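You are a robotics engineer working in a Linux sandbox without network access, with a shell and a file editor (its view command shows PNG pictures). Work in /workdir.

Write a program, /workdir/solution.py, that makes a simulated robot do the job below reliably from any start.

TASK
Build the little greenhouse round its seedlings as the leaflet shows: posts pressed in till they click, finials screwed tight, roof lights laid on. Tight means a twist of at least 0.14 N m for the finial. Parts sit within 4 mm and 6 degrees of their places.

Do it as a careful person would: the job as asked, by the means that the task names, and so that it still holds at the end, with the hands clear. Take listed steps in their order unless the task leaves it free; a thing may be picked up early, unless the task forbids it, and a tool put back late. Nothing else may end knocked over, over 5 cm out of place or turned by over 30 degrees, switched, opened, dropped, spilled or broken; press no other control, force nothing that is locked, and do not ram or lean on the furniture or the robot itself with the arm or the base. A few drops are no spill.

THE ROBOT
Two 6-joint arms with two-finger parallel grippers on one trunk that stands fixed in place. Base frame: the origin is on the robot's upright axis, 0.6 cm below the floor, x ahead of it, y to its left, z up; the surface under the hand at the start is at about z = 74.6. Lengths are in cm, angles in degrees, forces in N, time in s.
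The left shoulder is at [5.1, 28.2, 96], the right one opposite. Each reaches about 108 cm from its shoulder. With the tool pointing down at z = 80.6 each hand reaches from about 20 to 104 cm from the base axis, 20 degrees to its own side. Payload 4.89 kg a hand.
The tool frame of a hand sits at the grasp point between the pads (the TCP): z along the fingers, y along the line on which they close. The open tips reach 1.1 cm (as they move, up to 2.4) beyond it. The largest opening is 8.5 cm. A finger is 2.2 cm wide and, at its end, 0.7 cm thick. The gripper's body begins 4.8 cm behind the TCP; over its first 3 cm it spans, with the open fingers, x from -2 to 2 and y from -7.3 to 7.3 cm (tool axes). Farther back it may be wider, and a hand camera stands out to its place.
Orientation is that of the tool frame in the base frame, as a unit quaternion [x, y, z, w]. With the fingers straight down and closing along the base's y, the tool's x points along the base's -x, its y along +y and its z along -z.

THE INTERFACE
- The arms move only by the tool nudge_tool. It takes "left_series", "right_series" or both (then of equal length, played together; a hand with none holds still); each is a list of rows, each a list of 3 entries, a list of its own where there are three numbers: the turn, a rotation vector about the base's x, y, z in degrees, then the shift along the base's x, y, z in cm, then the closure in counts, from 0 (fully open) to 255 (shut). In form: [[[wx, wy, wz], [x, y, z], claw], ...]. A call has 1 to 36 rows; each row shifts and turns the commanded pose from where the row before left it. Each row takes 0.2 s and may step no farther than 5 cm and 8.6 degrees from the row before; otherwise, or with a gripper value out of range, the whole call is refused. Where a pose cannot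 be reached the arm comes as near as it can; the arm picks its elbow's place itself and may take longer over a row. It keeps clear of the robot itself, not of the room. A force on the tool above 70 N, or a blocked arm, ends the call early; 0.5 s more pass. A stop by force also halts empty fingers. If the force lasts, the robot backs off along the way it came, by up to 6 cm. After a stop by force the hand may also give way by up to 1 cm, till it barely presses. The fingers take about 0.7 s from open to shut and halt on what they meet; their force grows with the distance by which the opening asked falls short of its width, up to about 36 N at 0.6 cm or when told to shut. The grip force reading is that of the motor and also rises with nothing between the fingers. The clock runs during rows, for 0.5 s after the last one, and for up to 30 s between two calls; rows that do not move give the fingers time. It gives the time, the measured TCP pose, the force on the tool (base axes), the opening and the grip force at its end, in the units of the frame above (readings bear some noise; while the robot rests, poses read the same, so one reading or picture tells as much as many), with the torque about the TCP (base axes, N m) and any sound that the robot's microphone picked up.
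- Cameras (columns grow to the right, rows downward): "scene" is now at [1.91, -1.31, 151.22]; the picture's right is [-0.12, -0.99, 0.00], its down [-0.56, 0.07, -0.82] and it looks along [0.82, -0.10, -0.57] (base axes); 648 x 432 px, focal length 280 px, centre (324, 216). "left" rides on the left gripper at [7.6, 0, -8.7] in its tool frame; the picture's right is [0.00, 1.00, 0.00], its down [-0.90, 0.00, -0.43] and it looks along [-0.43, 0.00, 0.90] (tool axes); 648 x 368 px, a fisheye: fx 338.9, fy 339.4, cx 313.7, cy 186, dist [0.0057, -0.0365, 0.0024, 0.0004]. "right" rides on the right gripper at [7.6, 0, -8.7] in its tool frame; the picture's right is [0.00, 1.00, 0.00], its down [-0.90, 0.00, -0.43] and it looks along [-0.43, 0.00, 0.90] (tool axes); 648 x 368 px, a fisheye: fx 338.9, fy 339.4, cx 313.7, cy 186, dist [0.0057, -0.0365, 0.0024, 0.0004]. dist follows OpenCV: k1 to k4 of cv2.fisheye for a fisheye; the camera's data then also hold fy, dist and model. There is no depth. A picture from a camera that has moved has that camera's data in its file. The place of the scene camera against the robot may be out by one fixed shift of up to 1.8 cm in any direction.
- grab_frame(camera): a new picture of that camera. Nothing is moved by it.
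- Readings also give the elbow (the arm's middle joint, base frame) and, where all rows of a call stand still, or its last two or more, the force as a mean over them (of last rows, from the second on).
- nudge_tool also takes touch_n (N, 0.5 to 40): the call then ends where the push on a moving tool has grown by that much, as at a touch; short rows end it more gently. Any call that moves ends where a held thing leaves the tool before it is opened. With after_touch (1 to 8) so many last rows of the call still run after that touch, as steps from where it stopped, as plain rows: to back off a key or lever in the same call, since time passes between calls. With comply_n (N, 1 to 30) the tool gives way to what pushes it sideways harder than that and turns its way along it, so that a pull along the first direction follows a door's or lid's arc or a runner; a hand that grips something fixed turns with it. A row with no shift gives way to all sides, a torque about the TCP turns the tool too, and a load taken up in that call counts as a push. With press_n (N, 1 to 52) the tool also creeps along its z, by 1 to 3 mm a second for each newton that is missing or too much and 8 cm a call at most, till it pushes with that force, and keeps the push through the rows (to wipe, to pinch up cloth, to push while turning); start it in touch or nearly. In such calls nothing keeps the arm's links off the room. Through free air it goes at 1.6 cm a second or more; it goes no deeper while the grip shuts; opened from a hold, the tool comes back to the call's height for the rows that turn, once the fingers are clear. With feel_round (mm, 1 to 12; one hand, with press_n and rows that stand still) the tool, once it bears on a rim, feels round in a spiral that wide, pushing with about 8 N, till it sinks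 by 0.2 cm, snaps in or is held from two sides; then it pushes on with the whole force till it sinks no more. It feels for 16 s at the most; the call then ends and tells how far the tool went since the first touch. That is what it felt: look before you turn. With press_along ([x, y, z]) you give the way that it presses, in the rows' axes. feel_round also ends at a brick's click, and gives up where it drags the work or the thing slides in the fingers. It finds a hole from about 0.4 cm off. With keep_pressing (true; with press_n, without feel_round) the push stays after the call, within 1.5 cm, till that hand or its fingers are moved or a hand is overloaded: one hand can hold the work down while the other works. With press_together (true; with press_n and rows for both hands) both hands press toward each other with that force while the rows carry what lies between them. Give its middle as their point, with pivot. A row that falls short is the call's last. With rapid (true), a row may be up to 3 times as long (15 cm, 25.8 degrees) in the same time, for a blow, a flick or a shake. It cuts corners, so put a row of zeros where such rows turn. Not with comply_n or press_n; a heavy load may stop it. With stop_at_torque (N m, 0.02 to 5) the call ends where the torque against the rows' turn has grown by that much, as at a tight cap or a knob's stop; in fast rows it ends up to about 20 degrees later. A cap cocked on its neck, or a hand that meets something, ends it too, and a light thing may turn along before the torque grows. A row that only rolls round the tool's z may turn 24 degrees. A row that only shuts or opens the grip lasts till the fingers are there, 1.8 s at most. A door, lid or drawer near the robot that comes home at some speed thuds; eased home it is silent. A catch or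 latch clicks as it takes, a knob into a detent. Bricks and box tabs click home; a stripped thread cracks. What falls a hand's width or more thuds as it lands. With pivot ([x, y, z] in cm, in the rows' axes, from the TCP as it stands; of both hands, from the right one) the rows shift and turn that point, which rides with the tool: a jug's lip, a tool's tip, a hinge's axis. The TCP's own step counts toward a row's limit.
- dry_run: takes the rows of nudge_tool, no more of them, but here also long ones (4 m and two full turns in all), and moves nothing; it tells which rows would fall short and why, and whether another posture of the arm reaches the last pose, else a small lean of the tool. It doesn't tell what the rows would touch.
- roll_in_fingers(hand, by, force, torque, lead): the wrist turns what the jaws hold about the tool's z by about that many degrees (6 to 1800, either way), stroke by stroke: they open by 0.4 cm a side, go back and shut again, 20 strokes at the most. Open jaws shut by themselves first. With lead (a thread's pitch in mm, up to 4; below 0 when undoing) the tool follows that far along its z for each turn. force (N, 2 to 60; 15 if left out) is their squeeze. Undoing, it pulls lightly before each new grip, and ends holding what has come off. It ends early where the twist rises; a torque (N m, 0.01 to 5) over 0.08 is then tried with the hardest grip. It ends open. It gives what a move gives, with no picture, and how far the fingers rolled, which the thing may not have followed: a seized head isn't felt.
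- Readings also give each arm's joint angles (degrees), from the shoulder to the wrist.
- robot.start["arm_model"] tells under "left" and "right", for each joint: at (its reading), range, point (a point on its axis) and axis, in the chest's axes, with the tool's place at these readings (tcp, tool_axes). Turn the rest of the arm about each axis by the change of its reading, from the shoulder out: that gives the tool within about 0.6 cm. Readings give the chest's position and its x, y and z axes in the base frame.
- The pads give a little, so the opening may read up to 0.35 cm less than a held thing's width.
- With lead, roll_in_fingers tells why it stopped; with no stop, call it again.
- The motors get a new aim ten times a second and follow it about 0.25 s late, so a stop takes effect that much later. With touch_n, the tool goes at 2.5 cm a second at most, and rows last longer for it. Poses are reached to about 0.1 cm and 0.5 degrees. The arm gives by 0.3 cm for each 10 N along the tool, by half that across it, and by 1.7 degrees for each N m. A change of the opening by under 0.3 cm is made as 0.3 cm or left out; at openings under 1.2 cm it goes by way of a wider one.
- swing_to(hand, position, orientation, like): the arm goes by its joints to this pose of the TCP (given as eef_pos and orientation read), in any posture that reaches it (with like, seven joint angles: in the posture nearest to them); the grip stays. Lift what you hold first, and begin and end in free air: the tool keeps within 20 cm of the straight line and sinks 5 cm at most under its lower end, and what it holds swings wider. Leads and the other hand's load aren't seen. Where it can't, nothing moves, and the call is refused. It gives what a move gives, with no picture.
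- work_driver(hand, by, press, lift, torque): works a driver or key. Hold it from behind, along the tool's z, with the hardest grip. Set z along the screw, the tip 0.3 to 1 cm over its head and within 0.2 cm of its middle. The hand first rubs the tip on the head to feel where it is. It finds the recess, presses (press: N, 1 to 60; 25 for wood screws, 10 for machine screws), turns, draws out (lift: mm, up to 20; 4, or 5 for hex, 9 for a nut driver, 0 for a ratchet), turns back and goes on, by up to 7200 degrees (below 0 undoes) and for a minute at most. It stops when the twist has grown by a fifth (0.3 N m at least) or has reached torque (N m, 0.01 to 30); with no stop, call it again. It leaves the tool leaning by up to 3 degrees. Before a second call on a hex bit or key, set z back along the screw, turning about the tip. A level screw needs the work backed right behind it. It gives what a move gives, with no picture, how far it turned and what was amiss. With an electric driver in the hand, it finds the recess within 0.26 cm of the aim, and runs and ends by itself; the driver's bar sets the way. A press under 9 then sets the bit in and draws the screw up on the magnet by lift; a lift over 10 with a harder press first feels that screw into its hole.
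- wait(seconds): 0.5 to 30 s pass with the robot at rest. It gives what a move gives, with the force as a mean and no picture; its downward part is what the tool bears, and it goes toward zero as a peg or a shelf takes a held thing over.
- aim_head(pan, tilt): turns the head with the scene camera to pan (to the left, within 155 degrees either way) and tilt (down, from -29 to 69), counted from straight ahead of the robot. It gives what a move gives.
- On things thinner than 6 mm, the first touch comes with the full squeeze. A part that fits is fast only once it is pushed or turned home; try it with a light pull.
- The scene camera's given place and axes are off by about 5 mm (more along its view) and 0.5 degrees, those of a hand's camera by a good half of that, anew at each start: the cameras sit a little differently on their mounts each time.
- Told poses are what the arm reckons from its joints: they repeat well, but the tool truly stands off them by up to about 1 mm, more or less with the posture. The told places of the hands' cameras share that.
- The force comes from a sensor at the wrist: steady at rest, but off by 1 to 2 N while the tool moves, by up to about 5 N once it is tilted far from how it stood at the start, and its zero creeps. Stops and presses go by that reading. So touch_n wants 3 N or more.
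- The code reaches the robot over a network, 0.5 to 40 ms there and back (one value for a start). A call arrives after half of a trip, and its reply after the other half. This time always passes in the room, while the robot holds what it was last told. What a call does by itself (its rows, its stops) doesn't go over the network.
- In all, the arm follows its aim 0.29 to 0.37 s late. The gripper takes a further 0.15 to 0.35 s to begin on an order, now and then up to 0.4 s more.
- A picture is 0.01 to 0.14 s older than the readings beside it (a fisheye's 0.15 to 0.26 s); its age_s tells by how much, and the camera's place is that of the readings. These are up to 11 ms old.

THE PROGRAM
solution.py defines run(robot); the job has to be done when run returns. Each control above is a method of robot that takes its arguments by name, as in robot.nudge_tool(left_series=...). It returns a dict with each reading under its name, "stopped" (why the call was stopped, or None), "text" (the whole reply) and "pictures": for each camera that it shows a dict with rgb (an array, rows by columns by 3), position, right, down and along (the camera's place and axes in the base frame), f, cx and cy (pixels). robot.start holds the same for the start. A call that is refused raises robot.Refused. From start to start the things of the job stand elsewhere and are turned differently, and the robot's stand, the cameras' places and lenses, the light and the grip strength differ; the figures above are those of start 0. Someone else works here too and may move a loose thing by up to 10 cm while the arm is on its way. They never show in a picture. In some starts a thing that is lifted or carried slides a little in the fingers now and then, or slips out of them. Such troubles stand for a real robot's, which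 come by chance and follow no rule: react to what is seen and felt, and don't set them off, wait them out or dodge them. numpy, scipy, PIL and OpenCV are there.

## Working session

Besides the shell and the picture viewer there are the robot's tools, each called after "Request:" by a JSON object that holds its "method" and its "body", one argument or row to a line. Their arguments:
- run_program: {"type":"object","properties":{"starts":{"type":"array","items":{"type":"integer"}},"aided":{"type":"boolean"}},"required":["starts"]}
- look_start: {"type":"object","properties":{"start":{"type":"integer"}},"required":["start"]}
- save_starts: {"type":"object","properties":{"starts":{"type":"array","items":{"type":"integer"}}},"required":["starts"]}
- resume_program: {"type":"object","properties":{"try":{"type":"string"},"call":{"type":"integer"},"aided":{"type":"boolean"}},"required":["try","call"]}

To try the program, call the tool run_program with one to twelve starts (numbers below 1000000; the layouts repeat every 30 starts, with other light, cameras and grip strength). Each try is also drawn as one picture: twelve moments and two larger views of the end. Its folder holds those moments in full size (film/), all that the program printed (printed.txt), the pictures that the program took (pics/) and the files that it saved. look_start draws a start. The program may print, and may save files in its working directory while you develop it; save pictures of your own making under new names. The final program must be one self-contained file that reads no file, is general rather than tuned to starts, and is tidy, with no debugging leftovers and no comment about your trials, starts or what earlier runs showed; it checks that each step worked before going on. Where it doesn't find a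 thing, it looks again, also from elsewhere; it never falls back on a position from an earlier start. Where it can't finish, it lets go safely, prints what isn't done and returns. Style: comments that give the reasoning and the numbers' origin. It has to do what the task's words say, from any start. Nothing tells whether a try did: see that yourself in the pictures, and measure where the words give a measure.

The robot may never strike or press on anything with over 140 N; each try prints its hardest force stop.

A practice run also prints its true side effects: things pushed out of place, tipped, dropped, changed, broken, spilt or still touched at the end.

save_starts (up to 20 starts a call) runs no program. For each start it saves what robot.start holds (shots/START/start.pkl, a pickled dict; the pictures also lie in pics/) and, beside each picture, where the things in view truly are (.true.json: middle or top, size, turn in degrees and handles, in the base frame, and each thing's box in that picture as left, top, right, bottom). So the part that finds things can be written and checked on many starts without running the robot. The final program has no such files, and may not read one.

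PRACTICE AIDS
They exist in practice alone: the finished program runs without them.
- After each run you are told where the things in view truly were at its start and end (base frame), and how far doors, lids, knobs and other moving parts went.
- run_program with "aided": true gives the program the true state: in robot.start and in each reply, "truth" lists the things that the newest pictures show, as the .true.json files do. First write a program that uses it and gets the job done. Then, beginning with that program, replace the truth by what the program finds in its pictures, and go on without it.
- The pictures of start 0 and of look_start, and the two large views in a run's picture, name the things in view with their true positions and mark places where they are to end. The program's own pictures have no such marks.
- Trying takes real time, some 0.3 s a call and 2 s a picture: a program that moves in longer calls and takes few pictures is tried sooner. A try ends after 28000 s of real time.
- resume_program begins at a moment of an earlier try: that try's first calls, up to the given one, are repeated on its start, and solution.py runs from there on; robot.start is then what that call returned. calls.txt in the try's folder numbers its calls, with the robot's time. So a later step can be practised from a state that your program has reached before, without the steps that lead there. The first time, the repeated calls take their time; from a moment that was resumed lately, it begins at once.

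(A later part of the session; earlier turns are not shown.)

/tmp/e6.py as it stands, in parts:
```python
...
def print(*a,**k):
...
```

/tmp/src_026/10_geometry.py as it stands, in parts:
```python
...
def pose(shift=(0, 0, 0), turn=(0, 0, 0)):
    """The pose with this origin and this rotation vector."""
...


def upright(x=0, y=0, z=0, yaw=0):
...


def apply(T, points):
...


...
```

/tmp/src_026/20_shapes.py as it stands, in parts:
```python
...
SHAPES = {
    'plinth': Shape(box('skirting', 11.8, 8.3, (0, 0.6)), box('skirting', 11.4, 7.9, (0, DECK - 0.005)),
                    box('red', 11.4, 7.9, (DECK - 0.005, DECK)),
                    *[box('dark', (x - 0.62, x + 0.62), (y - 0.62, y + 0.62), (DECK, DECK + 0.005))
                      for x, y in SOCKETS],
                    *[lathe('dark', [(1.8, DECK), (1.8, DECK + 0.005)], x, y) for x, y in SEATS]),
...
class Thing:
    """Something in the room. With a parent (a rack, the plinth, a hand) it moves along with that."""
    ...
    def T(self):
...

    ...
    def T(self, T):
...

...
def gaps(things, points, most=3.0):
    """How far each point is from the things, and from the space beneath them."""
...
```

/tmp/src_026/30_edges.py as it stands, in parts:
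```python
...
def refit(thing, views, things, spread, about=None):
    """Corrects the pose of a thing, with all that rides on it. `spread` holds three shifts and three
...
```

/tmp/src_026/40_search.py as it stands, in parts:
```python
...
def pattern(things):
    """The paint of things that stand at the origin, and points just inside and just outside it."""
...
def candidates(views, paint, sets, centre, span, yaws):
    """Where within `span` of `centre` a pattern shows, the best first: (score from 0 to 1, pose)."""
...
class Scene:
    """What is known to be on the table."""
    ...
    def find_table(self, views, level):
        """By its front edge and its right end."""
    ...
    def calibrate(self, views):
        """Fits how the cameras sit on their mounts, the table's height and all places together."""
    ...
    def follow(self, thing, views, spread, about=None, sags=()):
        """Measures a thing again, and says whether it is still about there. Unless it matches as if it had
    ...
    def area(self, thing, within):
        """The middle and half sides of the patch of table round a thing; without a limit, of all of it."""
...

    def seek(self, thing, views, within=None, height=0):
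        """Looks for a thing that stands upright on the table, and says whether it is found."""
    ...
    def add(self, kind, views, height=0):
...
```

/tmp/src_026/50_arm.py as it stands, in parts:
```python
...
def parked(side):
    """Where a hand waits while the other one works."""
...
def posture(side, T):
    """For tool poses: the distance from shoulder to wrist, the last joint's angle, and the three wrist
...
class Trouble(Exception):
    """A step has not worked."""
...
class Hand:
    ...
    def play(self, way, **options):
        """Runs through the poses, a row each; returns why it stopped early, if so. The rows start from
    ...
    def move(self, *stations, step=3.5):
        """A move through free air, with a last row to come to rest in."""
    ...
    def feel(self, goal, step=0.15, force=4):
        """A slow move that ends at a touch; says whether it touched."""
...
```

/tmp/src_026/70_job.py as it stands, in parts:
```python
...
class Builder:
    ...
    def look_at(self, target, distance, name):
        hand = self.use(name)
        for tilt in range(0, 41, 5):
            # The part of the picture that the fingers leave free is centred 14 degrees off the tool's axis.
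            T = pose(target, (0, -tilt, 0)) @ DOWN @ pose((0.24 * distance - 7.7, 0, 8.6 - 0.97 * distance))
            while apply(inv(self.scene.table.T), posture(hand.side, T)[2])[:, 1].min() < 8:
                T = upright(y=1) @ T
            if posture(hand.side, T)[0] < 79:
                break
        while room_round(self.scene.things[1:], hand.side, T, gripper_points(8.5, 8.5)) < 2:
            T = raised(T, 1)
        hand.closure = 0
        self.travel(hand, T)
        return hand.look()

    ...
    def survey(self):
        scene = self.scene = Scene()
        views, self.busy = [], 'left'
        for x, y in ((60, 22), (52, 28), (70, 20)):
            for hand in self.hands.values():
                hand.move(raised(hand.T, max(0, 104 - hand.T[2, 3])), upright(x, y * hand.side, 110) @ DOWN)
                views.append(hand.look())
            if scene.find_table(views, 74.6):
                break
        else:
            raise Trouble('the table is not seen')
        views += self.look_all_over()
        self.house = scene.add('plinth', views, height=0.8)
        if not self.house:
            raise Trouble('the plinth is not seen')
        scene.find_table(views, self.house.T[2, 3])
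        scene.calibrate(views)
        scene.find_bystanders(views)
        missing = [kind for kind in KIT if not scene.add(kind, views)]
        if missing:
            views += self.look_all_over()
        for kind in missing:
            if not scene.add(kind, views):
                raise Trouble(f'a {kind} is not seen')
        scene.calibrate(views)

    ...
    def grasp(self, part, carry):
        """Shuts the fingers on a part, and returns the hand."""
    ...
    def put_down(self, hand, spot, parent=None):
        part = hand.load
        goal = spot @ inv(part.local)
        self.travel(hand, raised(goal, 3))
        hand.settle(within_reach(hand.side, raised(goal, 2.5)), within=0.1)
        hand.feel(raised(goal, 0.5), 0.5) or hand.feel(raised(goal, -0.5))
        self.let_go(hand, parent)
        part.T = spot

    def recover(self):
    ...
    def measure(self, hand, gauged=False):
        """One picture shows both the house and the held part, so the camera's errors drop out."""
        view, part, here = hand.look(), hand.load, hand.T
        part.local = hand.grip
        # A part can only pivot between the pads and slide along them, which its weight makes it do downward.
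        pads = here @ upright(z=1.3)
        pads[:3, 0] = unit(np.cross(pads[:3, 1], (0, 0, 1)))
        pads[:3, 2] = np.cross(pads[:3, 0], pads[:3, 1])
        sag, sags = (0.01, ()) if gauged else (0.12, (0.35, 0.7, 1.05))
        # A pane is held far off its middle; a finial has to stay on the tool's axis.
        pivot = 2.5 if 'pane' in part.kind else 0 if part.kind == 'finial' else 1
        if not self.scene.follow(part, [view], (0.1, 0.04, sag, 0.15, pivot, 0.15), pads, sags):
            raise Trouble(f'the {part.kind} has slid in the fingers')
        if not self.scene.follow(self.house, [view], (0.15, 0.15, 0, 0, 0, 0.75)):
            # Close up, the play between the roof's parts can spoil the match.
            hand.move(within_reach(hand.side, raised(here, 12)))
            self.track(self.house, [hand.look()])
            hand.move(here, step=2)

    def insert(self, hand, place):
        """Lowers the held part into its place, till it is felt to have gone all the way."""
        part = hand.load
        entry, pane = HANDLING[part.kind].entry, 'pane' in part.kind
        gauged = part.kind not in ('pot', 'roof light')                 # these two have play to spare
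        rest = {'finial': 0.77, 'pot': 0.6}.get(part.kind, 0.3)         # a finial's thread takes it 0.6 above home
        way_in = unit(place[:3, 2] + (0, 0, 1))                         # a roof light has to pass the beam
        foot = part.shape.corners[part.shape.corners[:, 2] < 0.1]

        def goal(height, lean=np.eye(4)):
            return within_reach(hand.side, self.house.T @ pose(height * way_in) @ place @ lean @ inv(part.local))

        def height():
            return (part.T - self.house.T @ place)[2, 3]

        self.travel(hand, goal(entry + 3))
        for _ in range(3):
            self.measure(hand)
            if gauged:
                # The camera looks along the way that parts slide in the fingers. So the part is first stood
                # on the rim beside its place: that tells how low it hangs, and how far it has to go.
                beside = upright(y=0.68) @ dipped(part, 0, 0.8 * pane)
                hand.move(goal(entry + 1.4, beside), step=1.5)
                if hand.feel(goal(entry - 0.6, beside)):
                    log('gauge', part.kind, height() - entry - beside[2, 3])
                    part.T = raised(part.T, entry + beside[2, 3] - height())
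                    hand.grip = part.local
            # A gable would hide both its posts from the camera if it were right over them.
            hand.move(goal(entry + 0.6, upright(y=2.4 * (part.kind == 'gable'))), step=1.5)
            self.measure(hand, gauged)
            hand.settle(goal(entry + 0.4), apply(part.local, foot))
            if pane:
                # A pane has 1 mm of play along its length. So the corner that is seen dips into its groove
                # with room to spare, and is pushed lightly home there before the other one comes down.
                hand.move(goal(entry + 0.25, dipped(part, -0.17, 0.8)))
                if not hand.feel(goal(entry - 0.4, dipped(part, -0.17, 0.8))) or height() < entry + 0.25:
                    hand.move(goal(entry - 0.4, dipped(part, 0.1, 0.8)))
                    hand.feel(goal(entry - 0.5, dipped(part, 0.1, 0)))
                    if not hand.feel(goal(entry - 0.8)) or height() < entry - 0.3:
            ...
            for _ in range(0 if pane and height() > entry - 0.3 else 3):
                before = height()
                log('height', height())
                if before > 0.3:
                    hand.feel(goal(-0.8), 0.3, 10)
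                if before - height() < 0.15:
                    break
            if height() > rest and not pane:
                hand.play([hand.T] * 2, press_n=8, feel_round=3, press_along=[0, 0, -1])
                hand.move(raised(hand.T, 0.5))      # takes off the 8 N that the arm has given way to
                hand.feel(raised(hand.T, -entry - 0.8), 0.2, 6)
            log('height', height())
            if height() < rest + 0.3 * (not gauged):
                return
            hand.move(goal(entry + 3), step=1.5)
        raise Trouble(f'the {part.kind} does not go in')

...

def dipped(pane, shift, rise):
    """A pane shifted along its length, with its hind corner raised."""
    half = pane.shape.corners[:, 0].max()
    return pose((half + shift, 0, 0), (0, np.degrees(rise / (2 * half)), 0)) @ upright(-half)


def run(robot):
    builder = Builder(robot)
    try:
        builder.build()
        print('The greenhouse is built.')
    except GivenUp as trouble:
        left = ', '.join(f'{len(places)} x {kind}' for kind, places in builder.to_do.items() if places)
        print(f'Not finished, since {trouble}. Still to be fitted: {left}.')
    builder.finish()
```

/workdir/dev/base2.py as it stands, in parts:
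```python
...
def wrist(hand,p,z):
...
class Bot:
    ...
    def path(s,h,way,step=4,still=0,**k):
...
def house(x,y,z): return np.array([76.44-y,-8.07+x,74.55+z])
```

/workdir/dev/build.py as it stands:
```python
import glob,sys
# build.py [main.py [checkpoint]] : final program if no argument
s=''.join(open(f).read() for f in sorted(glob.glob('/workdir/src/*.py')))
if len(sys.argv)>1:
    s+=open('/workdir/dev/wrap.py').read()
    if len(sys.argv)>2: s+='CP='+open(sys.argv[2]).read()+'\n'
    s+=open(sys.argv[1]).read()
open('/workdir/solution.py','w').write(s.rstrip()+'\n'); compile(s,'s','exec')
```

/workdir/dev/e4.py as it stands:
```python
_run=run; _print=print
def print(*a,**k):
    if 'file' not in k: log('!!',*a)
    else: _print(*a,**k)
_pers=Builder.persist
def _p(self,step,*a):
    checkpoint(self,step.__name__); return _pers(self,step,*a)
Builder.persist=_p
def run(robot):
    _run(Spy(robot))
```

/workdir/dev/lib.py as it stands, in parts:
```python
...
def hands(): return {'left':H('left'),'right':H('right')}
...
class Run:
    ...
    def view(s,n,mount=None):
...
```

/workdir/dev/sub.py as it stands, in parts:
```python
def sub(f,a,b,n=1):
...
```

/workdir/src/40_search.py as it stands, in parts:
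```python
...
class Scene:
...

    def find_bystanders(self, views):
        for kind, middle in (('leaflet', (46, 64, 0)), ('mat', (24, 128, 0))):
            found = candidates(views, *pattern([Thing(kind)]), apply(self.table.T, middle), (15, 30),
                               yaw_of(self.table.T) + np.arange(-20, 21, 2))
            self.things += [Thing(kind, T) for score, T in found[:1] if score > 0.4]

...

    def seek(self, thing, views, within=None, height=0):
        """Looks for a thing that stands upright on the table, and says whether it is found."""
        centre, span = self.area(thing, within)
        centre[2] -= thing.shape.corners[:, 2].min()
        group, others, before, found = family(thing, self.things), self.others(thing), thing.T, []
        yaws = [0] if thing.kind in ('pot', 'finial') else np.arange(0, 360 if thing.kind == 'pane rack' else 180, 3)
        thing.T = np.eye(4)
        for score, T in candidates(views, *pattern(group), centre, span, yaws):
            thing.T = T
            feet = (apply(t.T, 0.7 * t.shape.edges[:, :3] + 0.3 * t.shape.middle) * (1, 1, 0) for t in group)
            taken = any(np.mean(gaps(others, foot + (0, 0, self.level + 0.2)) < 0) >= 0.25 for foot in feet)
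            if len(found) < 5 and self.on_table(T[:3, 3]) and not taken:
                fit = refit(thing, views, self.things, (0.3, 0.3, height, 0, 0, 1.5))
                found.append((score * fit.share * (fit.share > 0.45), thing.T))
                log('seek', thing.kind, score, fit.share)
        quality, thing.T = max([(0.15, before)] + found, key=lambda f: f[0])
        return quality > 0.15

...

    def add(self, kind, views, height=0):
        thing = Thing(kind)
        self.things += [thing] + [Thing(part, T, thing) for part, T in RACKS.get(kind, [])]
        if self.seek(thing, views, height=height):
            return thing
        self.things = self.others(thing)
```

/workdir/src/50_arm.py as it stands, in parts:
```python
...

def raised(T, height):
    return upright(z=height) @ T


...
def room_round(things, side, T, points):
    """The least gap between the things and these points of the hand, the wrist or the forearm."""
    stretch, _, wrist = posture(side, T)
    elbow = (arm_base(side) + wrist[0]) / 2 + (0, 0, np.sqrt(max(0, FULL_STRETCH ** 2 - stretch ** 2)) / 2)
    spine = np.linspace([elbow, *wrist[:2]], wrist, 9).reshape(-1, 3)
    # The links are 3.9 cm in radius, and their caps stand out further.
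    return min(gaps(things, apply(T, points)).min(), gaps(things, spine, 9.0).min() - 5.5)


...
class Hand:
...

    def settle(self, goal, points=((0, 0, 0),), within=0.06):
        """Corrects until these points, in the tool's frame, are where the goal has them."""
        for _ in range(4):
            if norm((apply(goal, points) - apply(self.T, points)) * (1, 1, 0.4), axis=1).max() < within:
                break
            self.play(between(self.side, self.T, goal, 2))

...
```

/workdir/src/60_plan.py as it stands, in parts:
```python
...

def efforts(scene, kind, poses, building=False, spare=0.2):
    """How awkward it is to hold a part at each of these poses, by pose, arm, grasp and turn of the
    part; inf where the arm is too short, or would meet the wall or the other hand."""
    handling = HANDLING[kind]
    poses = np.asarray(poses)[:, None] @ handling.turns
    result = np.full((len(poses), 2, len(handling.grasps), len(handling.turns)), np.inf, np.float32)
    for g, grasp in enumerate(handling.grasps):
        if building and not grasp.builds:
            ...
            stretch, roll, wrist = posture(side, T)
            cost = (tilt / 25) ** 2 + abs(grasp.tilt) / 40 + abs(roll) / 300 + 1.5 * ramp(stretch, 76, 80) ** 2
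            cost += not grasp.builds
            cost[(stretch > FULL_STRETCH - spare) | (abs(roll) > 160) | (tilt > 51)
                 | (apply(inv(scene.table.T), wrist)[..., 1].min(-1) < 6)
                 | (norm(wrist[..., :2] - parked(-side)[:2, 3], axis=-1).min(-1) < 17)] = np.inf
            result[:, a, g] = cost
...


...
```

```bash
cd /workdir && cat > dev/t42.py <<'EOF'
import sys; sys.path.insert(0,'/workdir/dev')
from lib import *
def survey_views(d):
    r=Run(d); hs=hands(); vs=[]
    for n in range(1,23):
        if r.calls[n-r.off][0]=='grab_frame':
            v=r.view(n,np.eye(4)); h=hs[v.hand.name]; h.width=v.hand.width; v.hand=h; vs.append(v)
    tr=[t for c in r.calls[:23] for t in c[2].get('truth') or [] if 'plinth' in t['name']][0]
    return hs,vs,tr
if __name__=='__main__':
  D=sorted({d.split('start')[-1]:os.path.basename(d) for d in glob.glob('/workdir/runs/02[2-6]*')}.values())
  for d in D[int(sys.argv[1])::2]:
    hs,vs,tr=survey_views(d); out=[]; t0=time.time()
    sc=Scene(); sc.find_table(vs[:2],74); th=Thing('plinth'); sc.things.append(th)
    c=candidates(vs,*pattern([th]),*sc.area(th,None),np.arange(0,180,3)); th.T=c[0][1]
    f=refit(th,vs,sc.things,(0.3,0.3,.8,0,0,1.5)); out.append((f.share,th.middle-tr['centre'])); sc.table.T=upright(z=th.T[2,3]-sc.level)@sc.table.T
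    for _ in range(2): f=sc.calibrate(vs); out.append((f.share,th.middle-tr['centre']))
    print(d[-3:],'%.1f'%(tr['centre'][2]-1.2),'%.2f/%.2f'%(c[0][0],c[1][0]),*['%.2f(%.2f)'%(s,norm(e)) for s,e in out],flush=True)
EOF
(python dev/t42.py 0 > /tmp/a.txt 2>&1 & python dev/t42.py 1 > /tmp/b.txt 2>&1; wait); paste /tmp/a.txt /tmp/b.txt
```

```text
121 74.0 0.90/0.45 0.82(0.46) 0.84(0.16) 0.84(0.15)	125 73.7 0.71/0.40 0.55(0.93) 0.85(0.25) 0.84(0.24)
129 73.5 0.84/0.45 0.86(0.17) 0.90(0.09) 0.90(0.09)	134 74.8 0.88/0.47 0.81(0.28) 0.81(0.11) 0.81(0.12)
136 73.6 0.80/0.44 0.74(0.80) 0.86(0.09) 0.86(0.10)	139 74.2 0.82/0.43 0.72(0.81) 0.88(0.13) 0.88(0.13)
150 74.4 0.86/0.45 0.80(0.69) 0.85(0.14) 0.85(0.13)	152 74.3 0.91/0.46 0.93(0.42) 0.85(0.03) 0.85(0.03)
154 73.2 0.80/0.43 0.56(0.65) 0.90(0.10) 0.91(0.10)	156 74.9 0.86/0.44 0.88(0.64) 0.82(0.15) 0.82(0.15)
159 74.9 0.84/0.45 0.75(0.50) 0.87(0.09) 0.86(0.10)	161 74.7 0.83/0.44 0.63(0.68) 0.88(0.12) 0.88(0.13)
162 74.2 0.81/0.43 0.75(0.60) 0.85(0.10) 0.85(0.11)	163 74.6 0.83/0.43 0.75(0.47) 0.87(0.12) 0.87(0.12)
165 73.8 0.85/0.45 0.67(0.62) 0.85(0.11) 0.84(0.11)	167 74.5 0.81/0.42 0.63(0.30) 0.83(0.15) 0.83(0.16)
168 74.6 0.90/0.47 0.90(0.35) 0.83(0.15) 0.83(0.15)	169 73.6 0.86/0.44 0.72(0.31) 0.90(0.16) 0.89(0.15)
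183 73.3 0.77/0.42 0.81(0.37) 0.84(0.12) 0.84(0.12)	185 73.2 0.86/0.44 0.87(0.43) 0.79(0.27) 0.79(0.27)
188 74.0 0.91/0.45 0.84(0.24) 0.88(0.07) 0.88(0.07)	189 74.3 0.81/0.44 0.65(0.65) 0.88(0.20) 0.88(0.21)
196 73.7 0.90/0.46 0.77(0.22) 0.83(0.12) 0.83(0.13)	181 73.5 0.74/0.41 0.56(0.49) 0.84(0.18) 0.84(0.17)
193 74.6 0.82/0.44 0.76(0.52) 0.85(0.14) 0.85(0.14)	194 73.3 0.65/0.41 0.65(0.80) 0.85(0.15) 0.85(0.14)
197 74.0 0.91/0.45 0.84(0.44) 0.86(0.10) 0.86(0.10)	198 74.6 0.85/0.45 0.74(0.59) 0.85(0.17) 0.86(0.17)
199 73.3 0.69/0.39 0.63(0.84) 0.89(0.19) 0.89(0.19)	210 73.6 0.80/0.43 0.87(0.51) 0.87(0.16) 0.87(0.17)
211 74.0 0.76/0.42 0.67(0.96) 0.87(0.12) 0.87(0.12)	213 73.9 0.91/0.47 0.89(0.12) 0.84(0.06) 0.84(0.07)
215 74.6 0.89/0.45 0.89(0.04) 0.88(0.24) 0.88(0.25)	217 74.6 0.85/0.44 0.84(0.39) 0.86(0.08) 0.87(0.08)
218 73.2 0.81/0.43 0.54(0.56) 0.86(0.11) 0.86(0.10)	220 73.1 0.73/0.41 0.68(0.26) 0.84(0.19) 0.85(0.20)
221 74.7 0.80/0.42 0.57(0.88) 0.88(0.12) 0.88(0.12)	224 74.9 0.88/0.48 0.84(0.60) 0.85(0.11) 0.85(0.10)
226 73.1 0.75/0.42 0.73(0.50) 0.88(0.10) 0.87(0.10)	227 73.0 0.62/0.37 0.53(0.37) 0.86(0.17) 0.86(0.17)
228 74.6 0.85/0.46 0.69(0.50) 0.85(0.13) 0.85(0.15)	
```

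```bash
cd /workdir && cat > /tmp/p.py <<'EOF'
import sys; sys.path.insert(0,'/workdir/dev')
from sub import sub
# E
sub('40','''    def find_bystanders(self''','''    def find_plinth(self, views):
        """The plinth tells the table's height. Its outline only matches well once the cameras are calibrated on it."""
        plinth = Thing('plinth')
        self.things.append(plinth)
        for _, plinth.T in candidates(views, *pattern([plinth]), *self.area(plinth, None), np.arange(0, 180, 3))[:1]:
            refit(plinth, views, self.things, (0.3, 0.3, 0.8, 0, 0, 1.5))
            if self.find_table(views, plinth.T[2, 3]) and self.calibrate(views).share > 0.6:
                return plinth

    def find_bystanders(self''')
sub('40','def seek(self, thing, views, within=None, height=0):','def seek(self, thing, views, within=None):')
sub('40','(0.3, 0.3, height, 0, 0, 1.5)','(0.3, 0.3, 0, 0, 0, 1.5)')
sub('40','def add(self, kind, views, height=0):','def add(self, kind, views):')
sub('40','if self.seek(thing, views, height=height):','if self.seek(thing, views):')
sub('70','scene.find_table(views, 74.6):','scene.find_table(views, 74):     # give or take the 1 cm by which the robot\'s stand varies')
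sub('70','''        self.house = scene.add('plinth', views, height=0.8)
        if not self.house:
            raise Trouble('the plinth is not seen')
        scene.find_table(views, self.house.T[2, 3])
        scene.calibrate(views)
''','''        self.house = scene.find_plinth(views)
        if not self.house:
            raise Trouble('the plinth is not seen')
''')
# F
sub('50','''def raised(T, height):''','''def off_other_hand(side, wrist):
    """The gap between these wrist joints and the other hand, as it waits; their axes touch at 13 cm."""
    return norm(wrist[..., :2] - parked(-side)[:2, 3], axis=-1).min(-1) - 13


def raised(T, height):''')
sub('50','''gaps(things, spine, 9.0).min() - 5.5)''','''gaps(things, spine, 9.0).min() - 5.5, off_other_hand(side, wrist))''')
sub('60','''def efforts(scene''','''def elbow_room(scene, side, wrist):
    """The gap between these wrist joints and the other hand, or the wall at the table's right end."""
    return np.minimum(off_other_hand(side, wrist) - 4, apply(inv(scene.table.T), wrist)[..., 1].min(-1) - 6)


def dipped(kind, shift, rise):
    """A pane shifted along its length, with its hind corner raised."""
    half = SHAPES[kind].corners[:, 0].max()
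    return pose((half + shift, 0, 0), (0, np.degrees(rise / (2 * half)), 0)) @ upright(-half)


def efforts(scene''')
sub('60','''            cost = (tilt / 25) ** 2''','''            if building and 'pane' in kind:     # it goes in askew, and may have pivoted in the fingers
                askew = raised(poses @ dipped(kind, 0, 1.2) @ grasp.T, handling.entry + 0.3)
                stretch = np.maximum(stretch, posture(side, askew)[0])
            cost = (tilt / 25) ** 2''')
sub('60','''(tilt > 51)
                 | (apply(inv(scene.table.T), wrist)[..., 1].min(-1) < 6)
                 | (norm(wrist[..., :2] - parked(-side)[:2, 3], axis=-1).min(-1) < 17)] = np.inf''','''(tilt > 51)
                 | (elbow_room(scene, side, wrist) < 0)] = np.inf''')
sub('70','''            while apply(inv(self.scene.table.T), posture(hand.side, T)[2])[:, 1].min() < 8:
                T = upright(y=1) @ T
''','''            while elbow_room(self.scene, hand.side, posture(hand.side, T)[2]) < 2 and abs(T[1, 3]) > 1:
                T = upright(y=-np.sign(T[1, 3])) @ T
''')
s=open('/workdir/src/70_job.py').read()
a=s.index('def dipped'); b=s.index('def run(')
s=(s[:a]+s[b:]).replace('dipped(part, ','dipped(part.kind, ')
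open('/workdir/src/70_job.py','w').write(s)
# B
sub('70',"""        rest = {'finial': 0.77, 'pot': 0.6}.get(part.kind, 0.3)         # a finial's thread takes it 0.6 above home
""","""        # A finial's thread takes it 0.6 above home; pots and panes slide the last bit by their own weight.
        rest = 0.77 if part.kind == 'finial' else 0.6 if pane or part.kind == 'pot' else 0.3
""")
# C
sub('70','''        """One picture shows both the house and the held part, so the camera's errors drop out."""''','''        """One picture shows both the house and the held part, so the camera's errors drop out. Says
        whether the part is still about where the fingers took it."""''')
sub('70','(0.12, (0.35, 0.7, 1.05))','(0.12, (0.35, 0.7, 1.05, 1.4))')
sub('70','''        if not self.scene.follow(part, [view], (0.1, 0.04, sag, 0.15, pivot, 0.15), pads, sags):
            raise Trouble(f'the {part.kind} has slid in the fingers')
''','''        seen = self.scene.follow(part, [view], (0.1, 0.04, sag, 0.15, pivot, 0.15), pads, sags)
''')
sub('70','''            hand.move(here, step=2)
''','''            hand.move(here, step=2)
        return seen
''')
sub('70','''            self.measure(hand)
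            if gauged:''','''            seen = self.measure(hand)
            if gauged:''')
sub('70','''hand.move(goal(entry + 1.4, beside), step=1.5)''','''hand.move(goal(entry + (1.4 if seen else 3), beside), step=1.5)''')
sub('70','''            # A gable would hide both its posts from the camera if it were right over them.
            hand.move(goal(entry + 0.6, upright(y=2.4 * (part.kind == 'gable'))), step=1.5)
            self.measure(hand, gauged)
''','''            if gauged or seen:
                # A gable would hide both its posts from the camera if it were right over them.
                hand.move(goal(entry + 0.6, upright(y=2.4 * (part.kind == 'gable'))), step=1.5)
            if not self.measure(hand, gauged):
                raise Trouble(f'the {part.kind} has slid in the fingers')
''')
# D
sub('50','''    def settle(self''','''    def feel_in(self, depth):
        """Feels round for the hole beside which the held part stands, and lowers it in."""
        self.play([self.T] * 2, press_n=8, feel_round=3, press_along=[0, 0, -1])
        self.move(raised(self.T, 0.5))      # takes off the 8 N that the arm has given way to
        self.feel(raised(self.T, -depth - 0.8), 0.2, 6)

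    def settle(self''')
sub('70','''                hand.play([hand.T] * 2, press_n=8, feel_round=3, press_along=[0, 0, -1])
                hand.move(raised(hand.T, 0.5))      # takes off the 8 N that the arm has given way to
                hand.feel(raised(hand.T, -entry - 0.8), 0.2, 6)
''','''                hand.feel_in(entry)
''')
sub('70','''        hand.feel(raised(goal, 0.5), 0.5) or hand.feel(raised(goal, -0.5))
''','''        hand.feel(raised(goal, 0.5), 0.5) or hand.feel(raised(goal, -0.5))
        if parent and (hand.T - goal)[2, 3] > 0.6:
            hand.feel_in(2)
''')
EOF
python /tmp/p.py;  (python dev/t31.py $(for i in $(seq 0 9); do echo $i:$i; done) > /tmp/a.txt 2>&1 & python dev/t31.py $(for i in $(seq 10 19); do echo $i:$i; done) > /tmp/b.txt 2>&1; wait); cat /tmp/a.txt /tmp/b.txt | cut -c1-200
```

```text
== 0:0 site (-10,4|60) 3 rack (-1,0|20) 0 gap 3.3 25s
== 1:1 site (-2,2|15) 0 early finial 0.8>3.9  rack (-3,-1|-0) 0 gap 1.8 relay beam 10s
== 2:2 site (-14,2|0) 2 rack (0,0|-50) 0 gap 1.9 rack (0,0|0) 0 gap 1.9 21s
== 3:3 site (-8,4|-15) 1 relay finial 13s
== 4:4 site (-12,0|-30) 2 early finial 0.7>4.2  rack (0,0|20) 0 gap 0.3 25s
== 5:5 site (-4,2|-45) 1 19s
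== 6:6 site (-10,4|15) 1 rack (0,0|20) 0 gap 1.6 relay finial 14s
== 7:7 site (-12,2|0) 2 rack (0,0|-60) 0 gap 1.6 rack (0,0|0) 0 gap 1.6 23s
== 8:8 site (-6,8|15) 1 early finial 4.5>7.8  relay beam relay roof light 19s
== 9:9 site (0,0|0) 0 early finial 0.7>4.2  early finial 6.4>12.7  rack (0,0|20) 0 gap 1.2 7s
== 10:10 site (-10,2|-0) 2 early finial 0.7>3.9  rack (1,1|50) 0 gap 1.5 rack (-1,1|-0) 0 gap 1.1 27s
== 11:11 site (-16,6|-15) 2 early finial 0.7>5.1  rack (-1,0|20) 0 gap 0.0 32s
== 12:12 site (-10,0|-0) 3 rack (0,0|20) 0 gap 1.8 23s
== 13:13 site (-4,-2|-15) 0 rack (1,0|40) 0 gap 1.2 rack (-1,-2|-10) 0 gap 1.0 19s
== 14:14 site (-2,2|-15) 0 early beam 1.1>4.5  5s
== 15:15 site (-14,2|0) 3 rack (0,0|10) 0 gap 2.2 18s
== 16:16 site (0,0|-0) 0 4s
== 17:17 site (-6,4|75) 2 rack (-1,0|-50) 0 gap 1.1 rack (-2,-2|-10) 0 gap 0.6 21s
== 18:18 site (-10,2|-0) 1 rack (-2,1|20) 0 gap 1.1 11s
== 19:19 site (-10,4|30) 1 early finial 0.8>7.7  rack (-1,0|20) 0 gap 1.5 15s
```

```bash
cd /workdir && cp -r src /tmp/src_027 && python dev/build.py dev/e4.py
```

```text
(no output)
```

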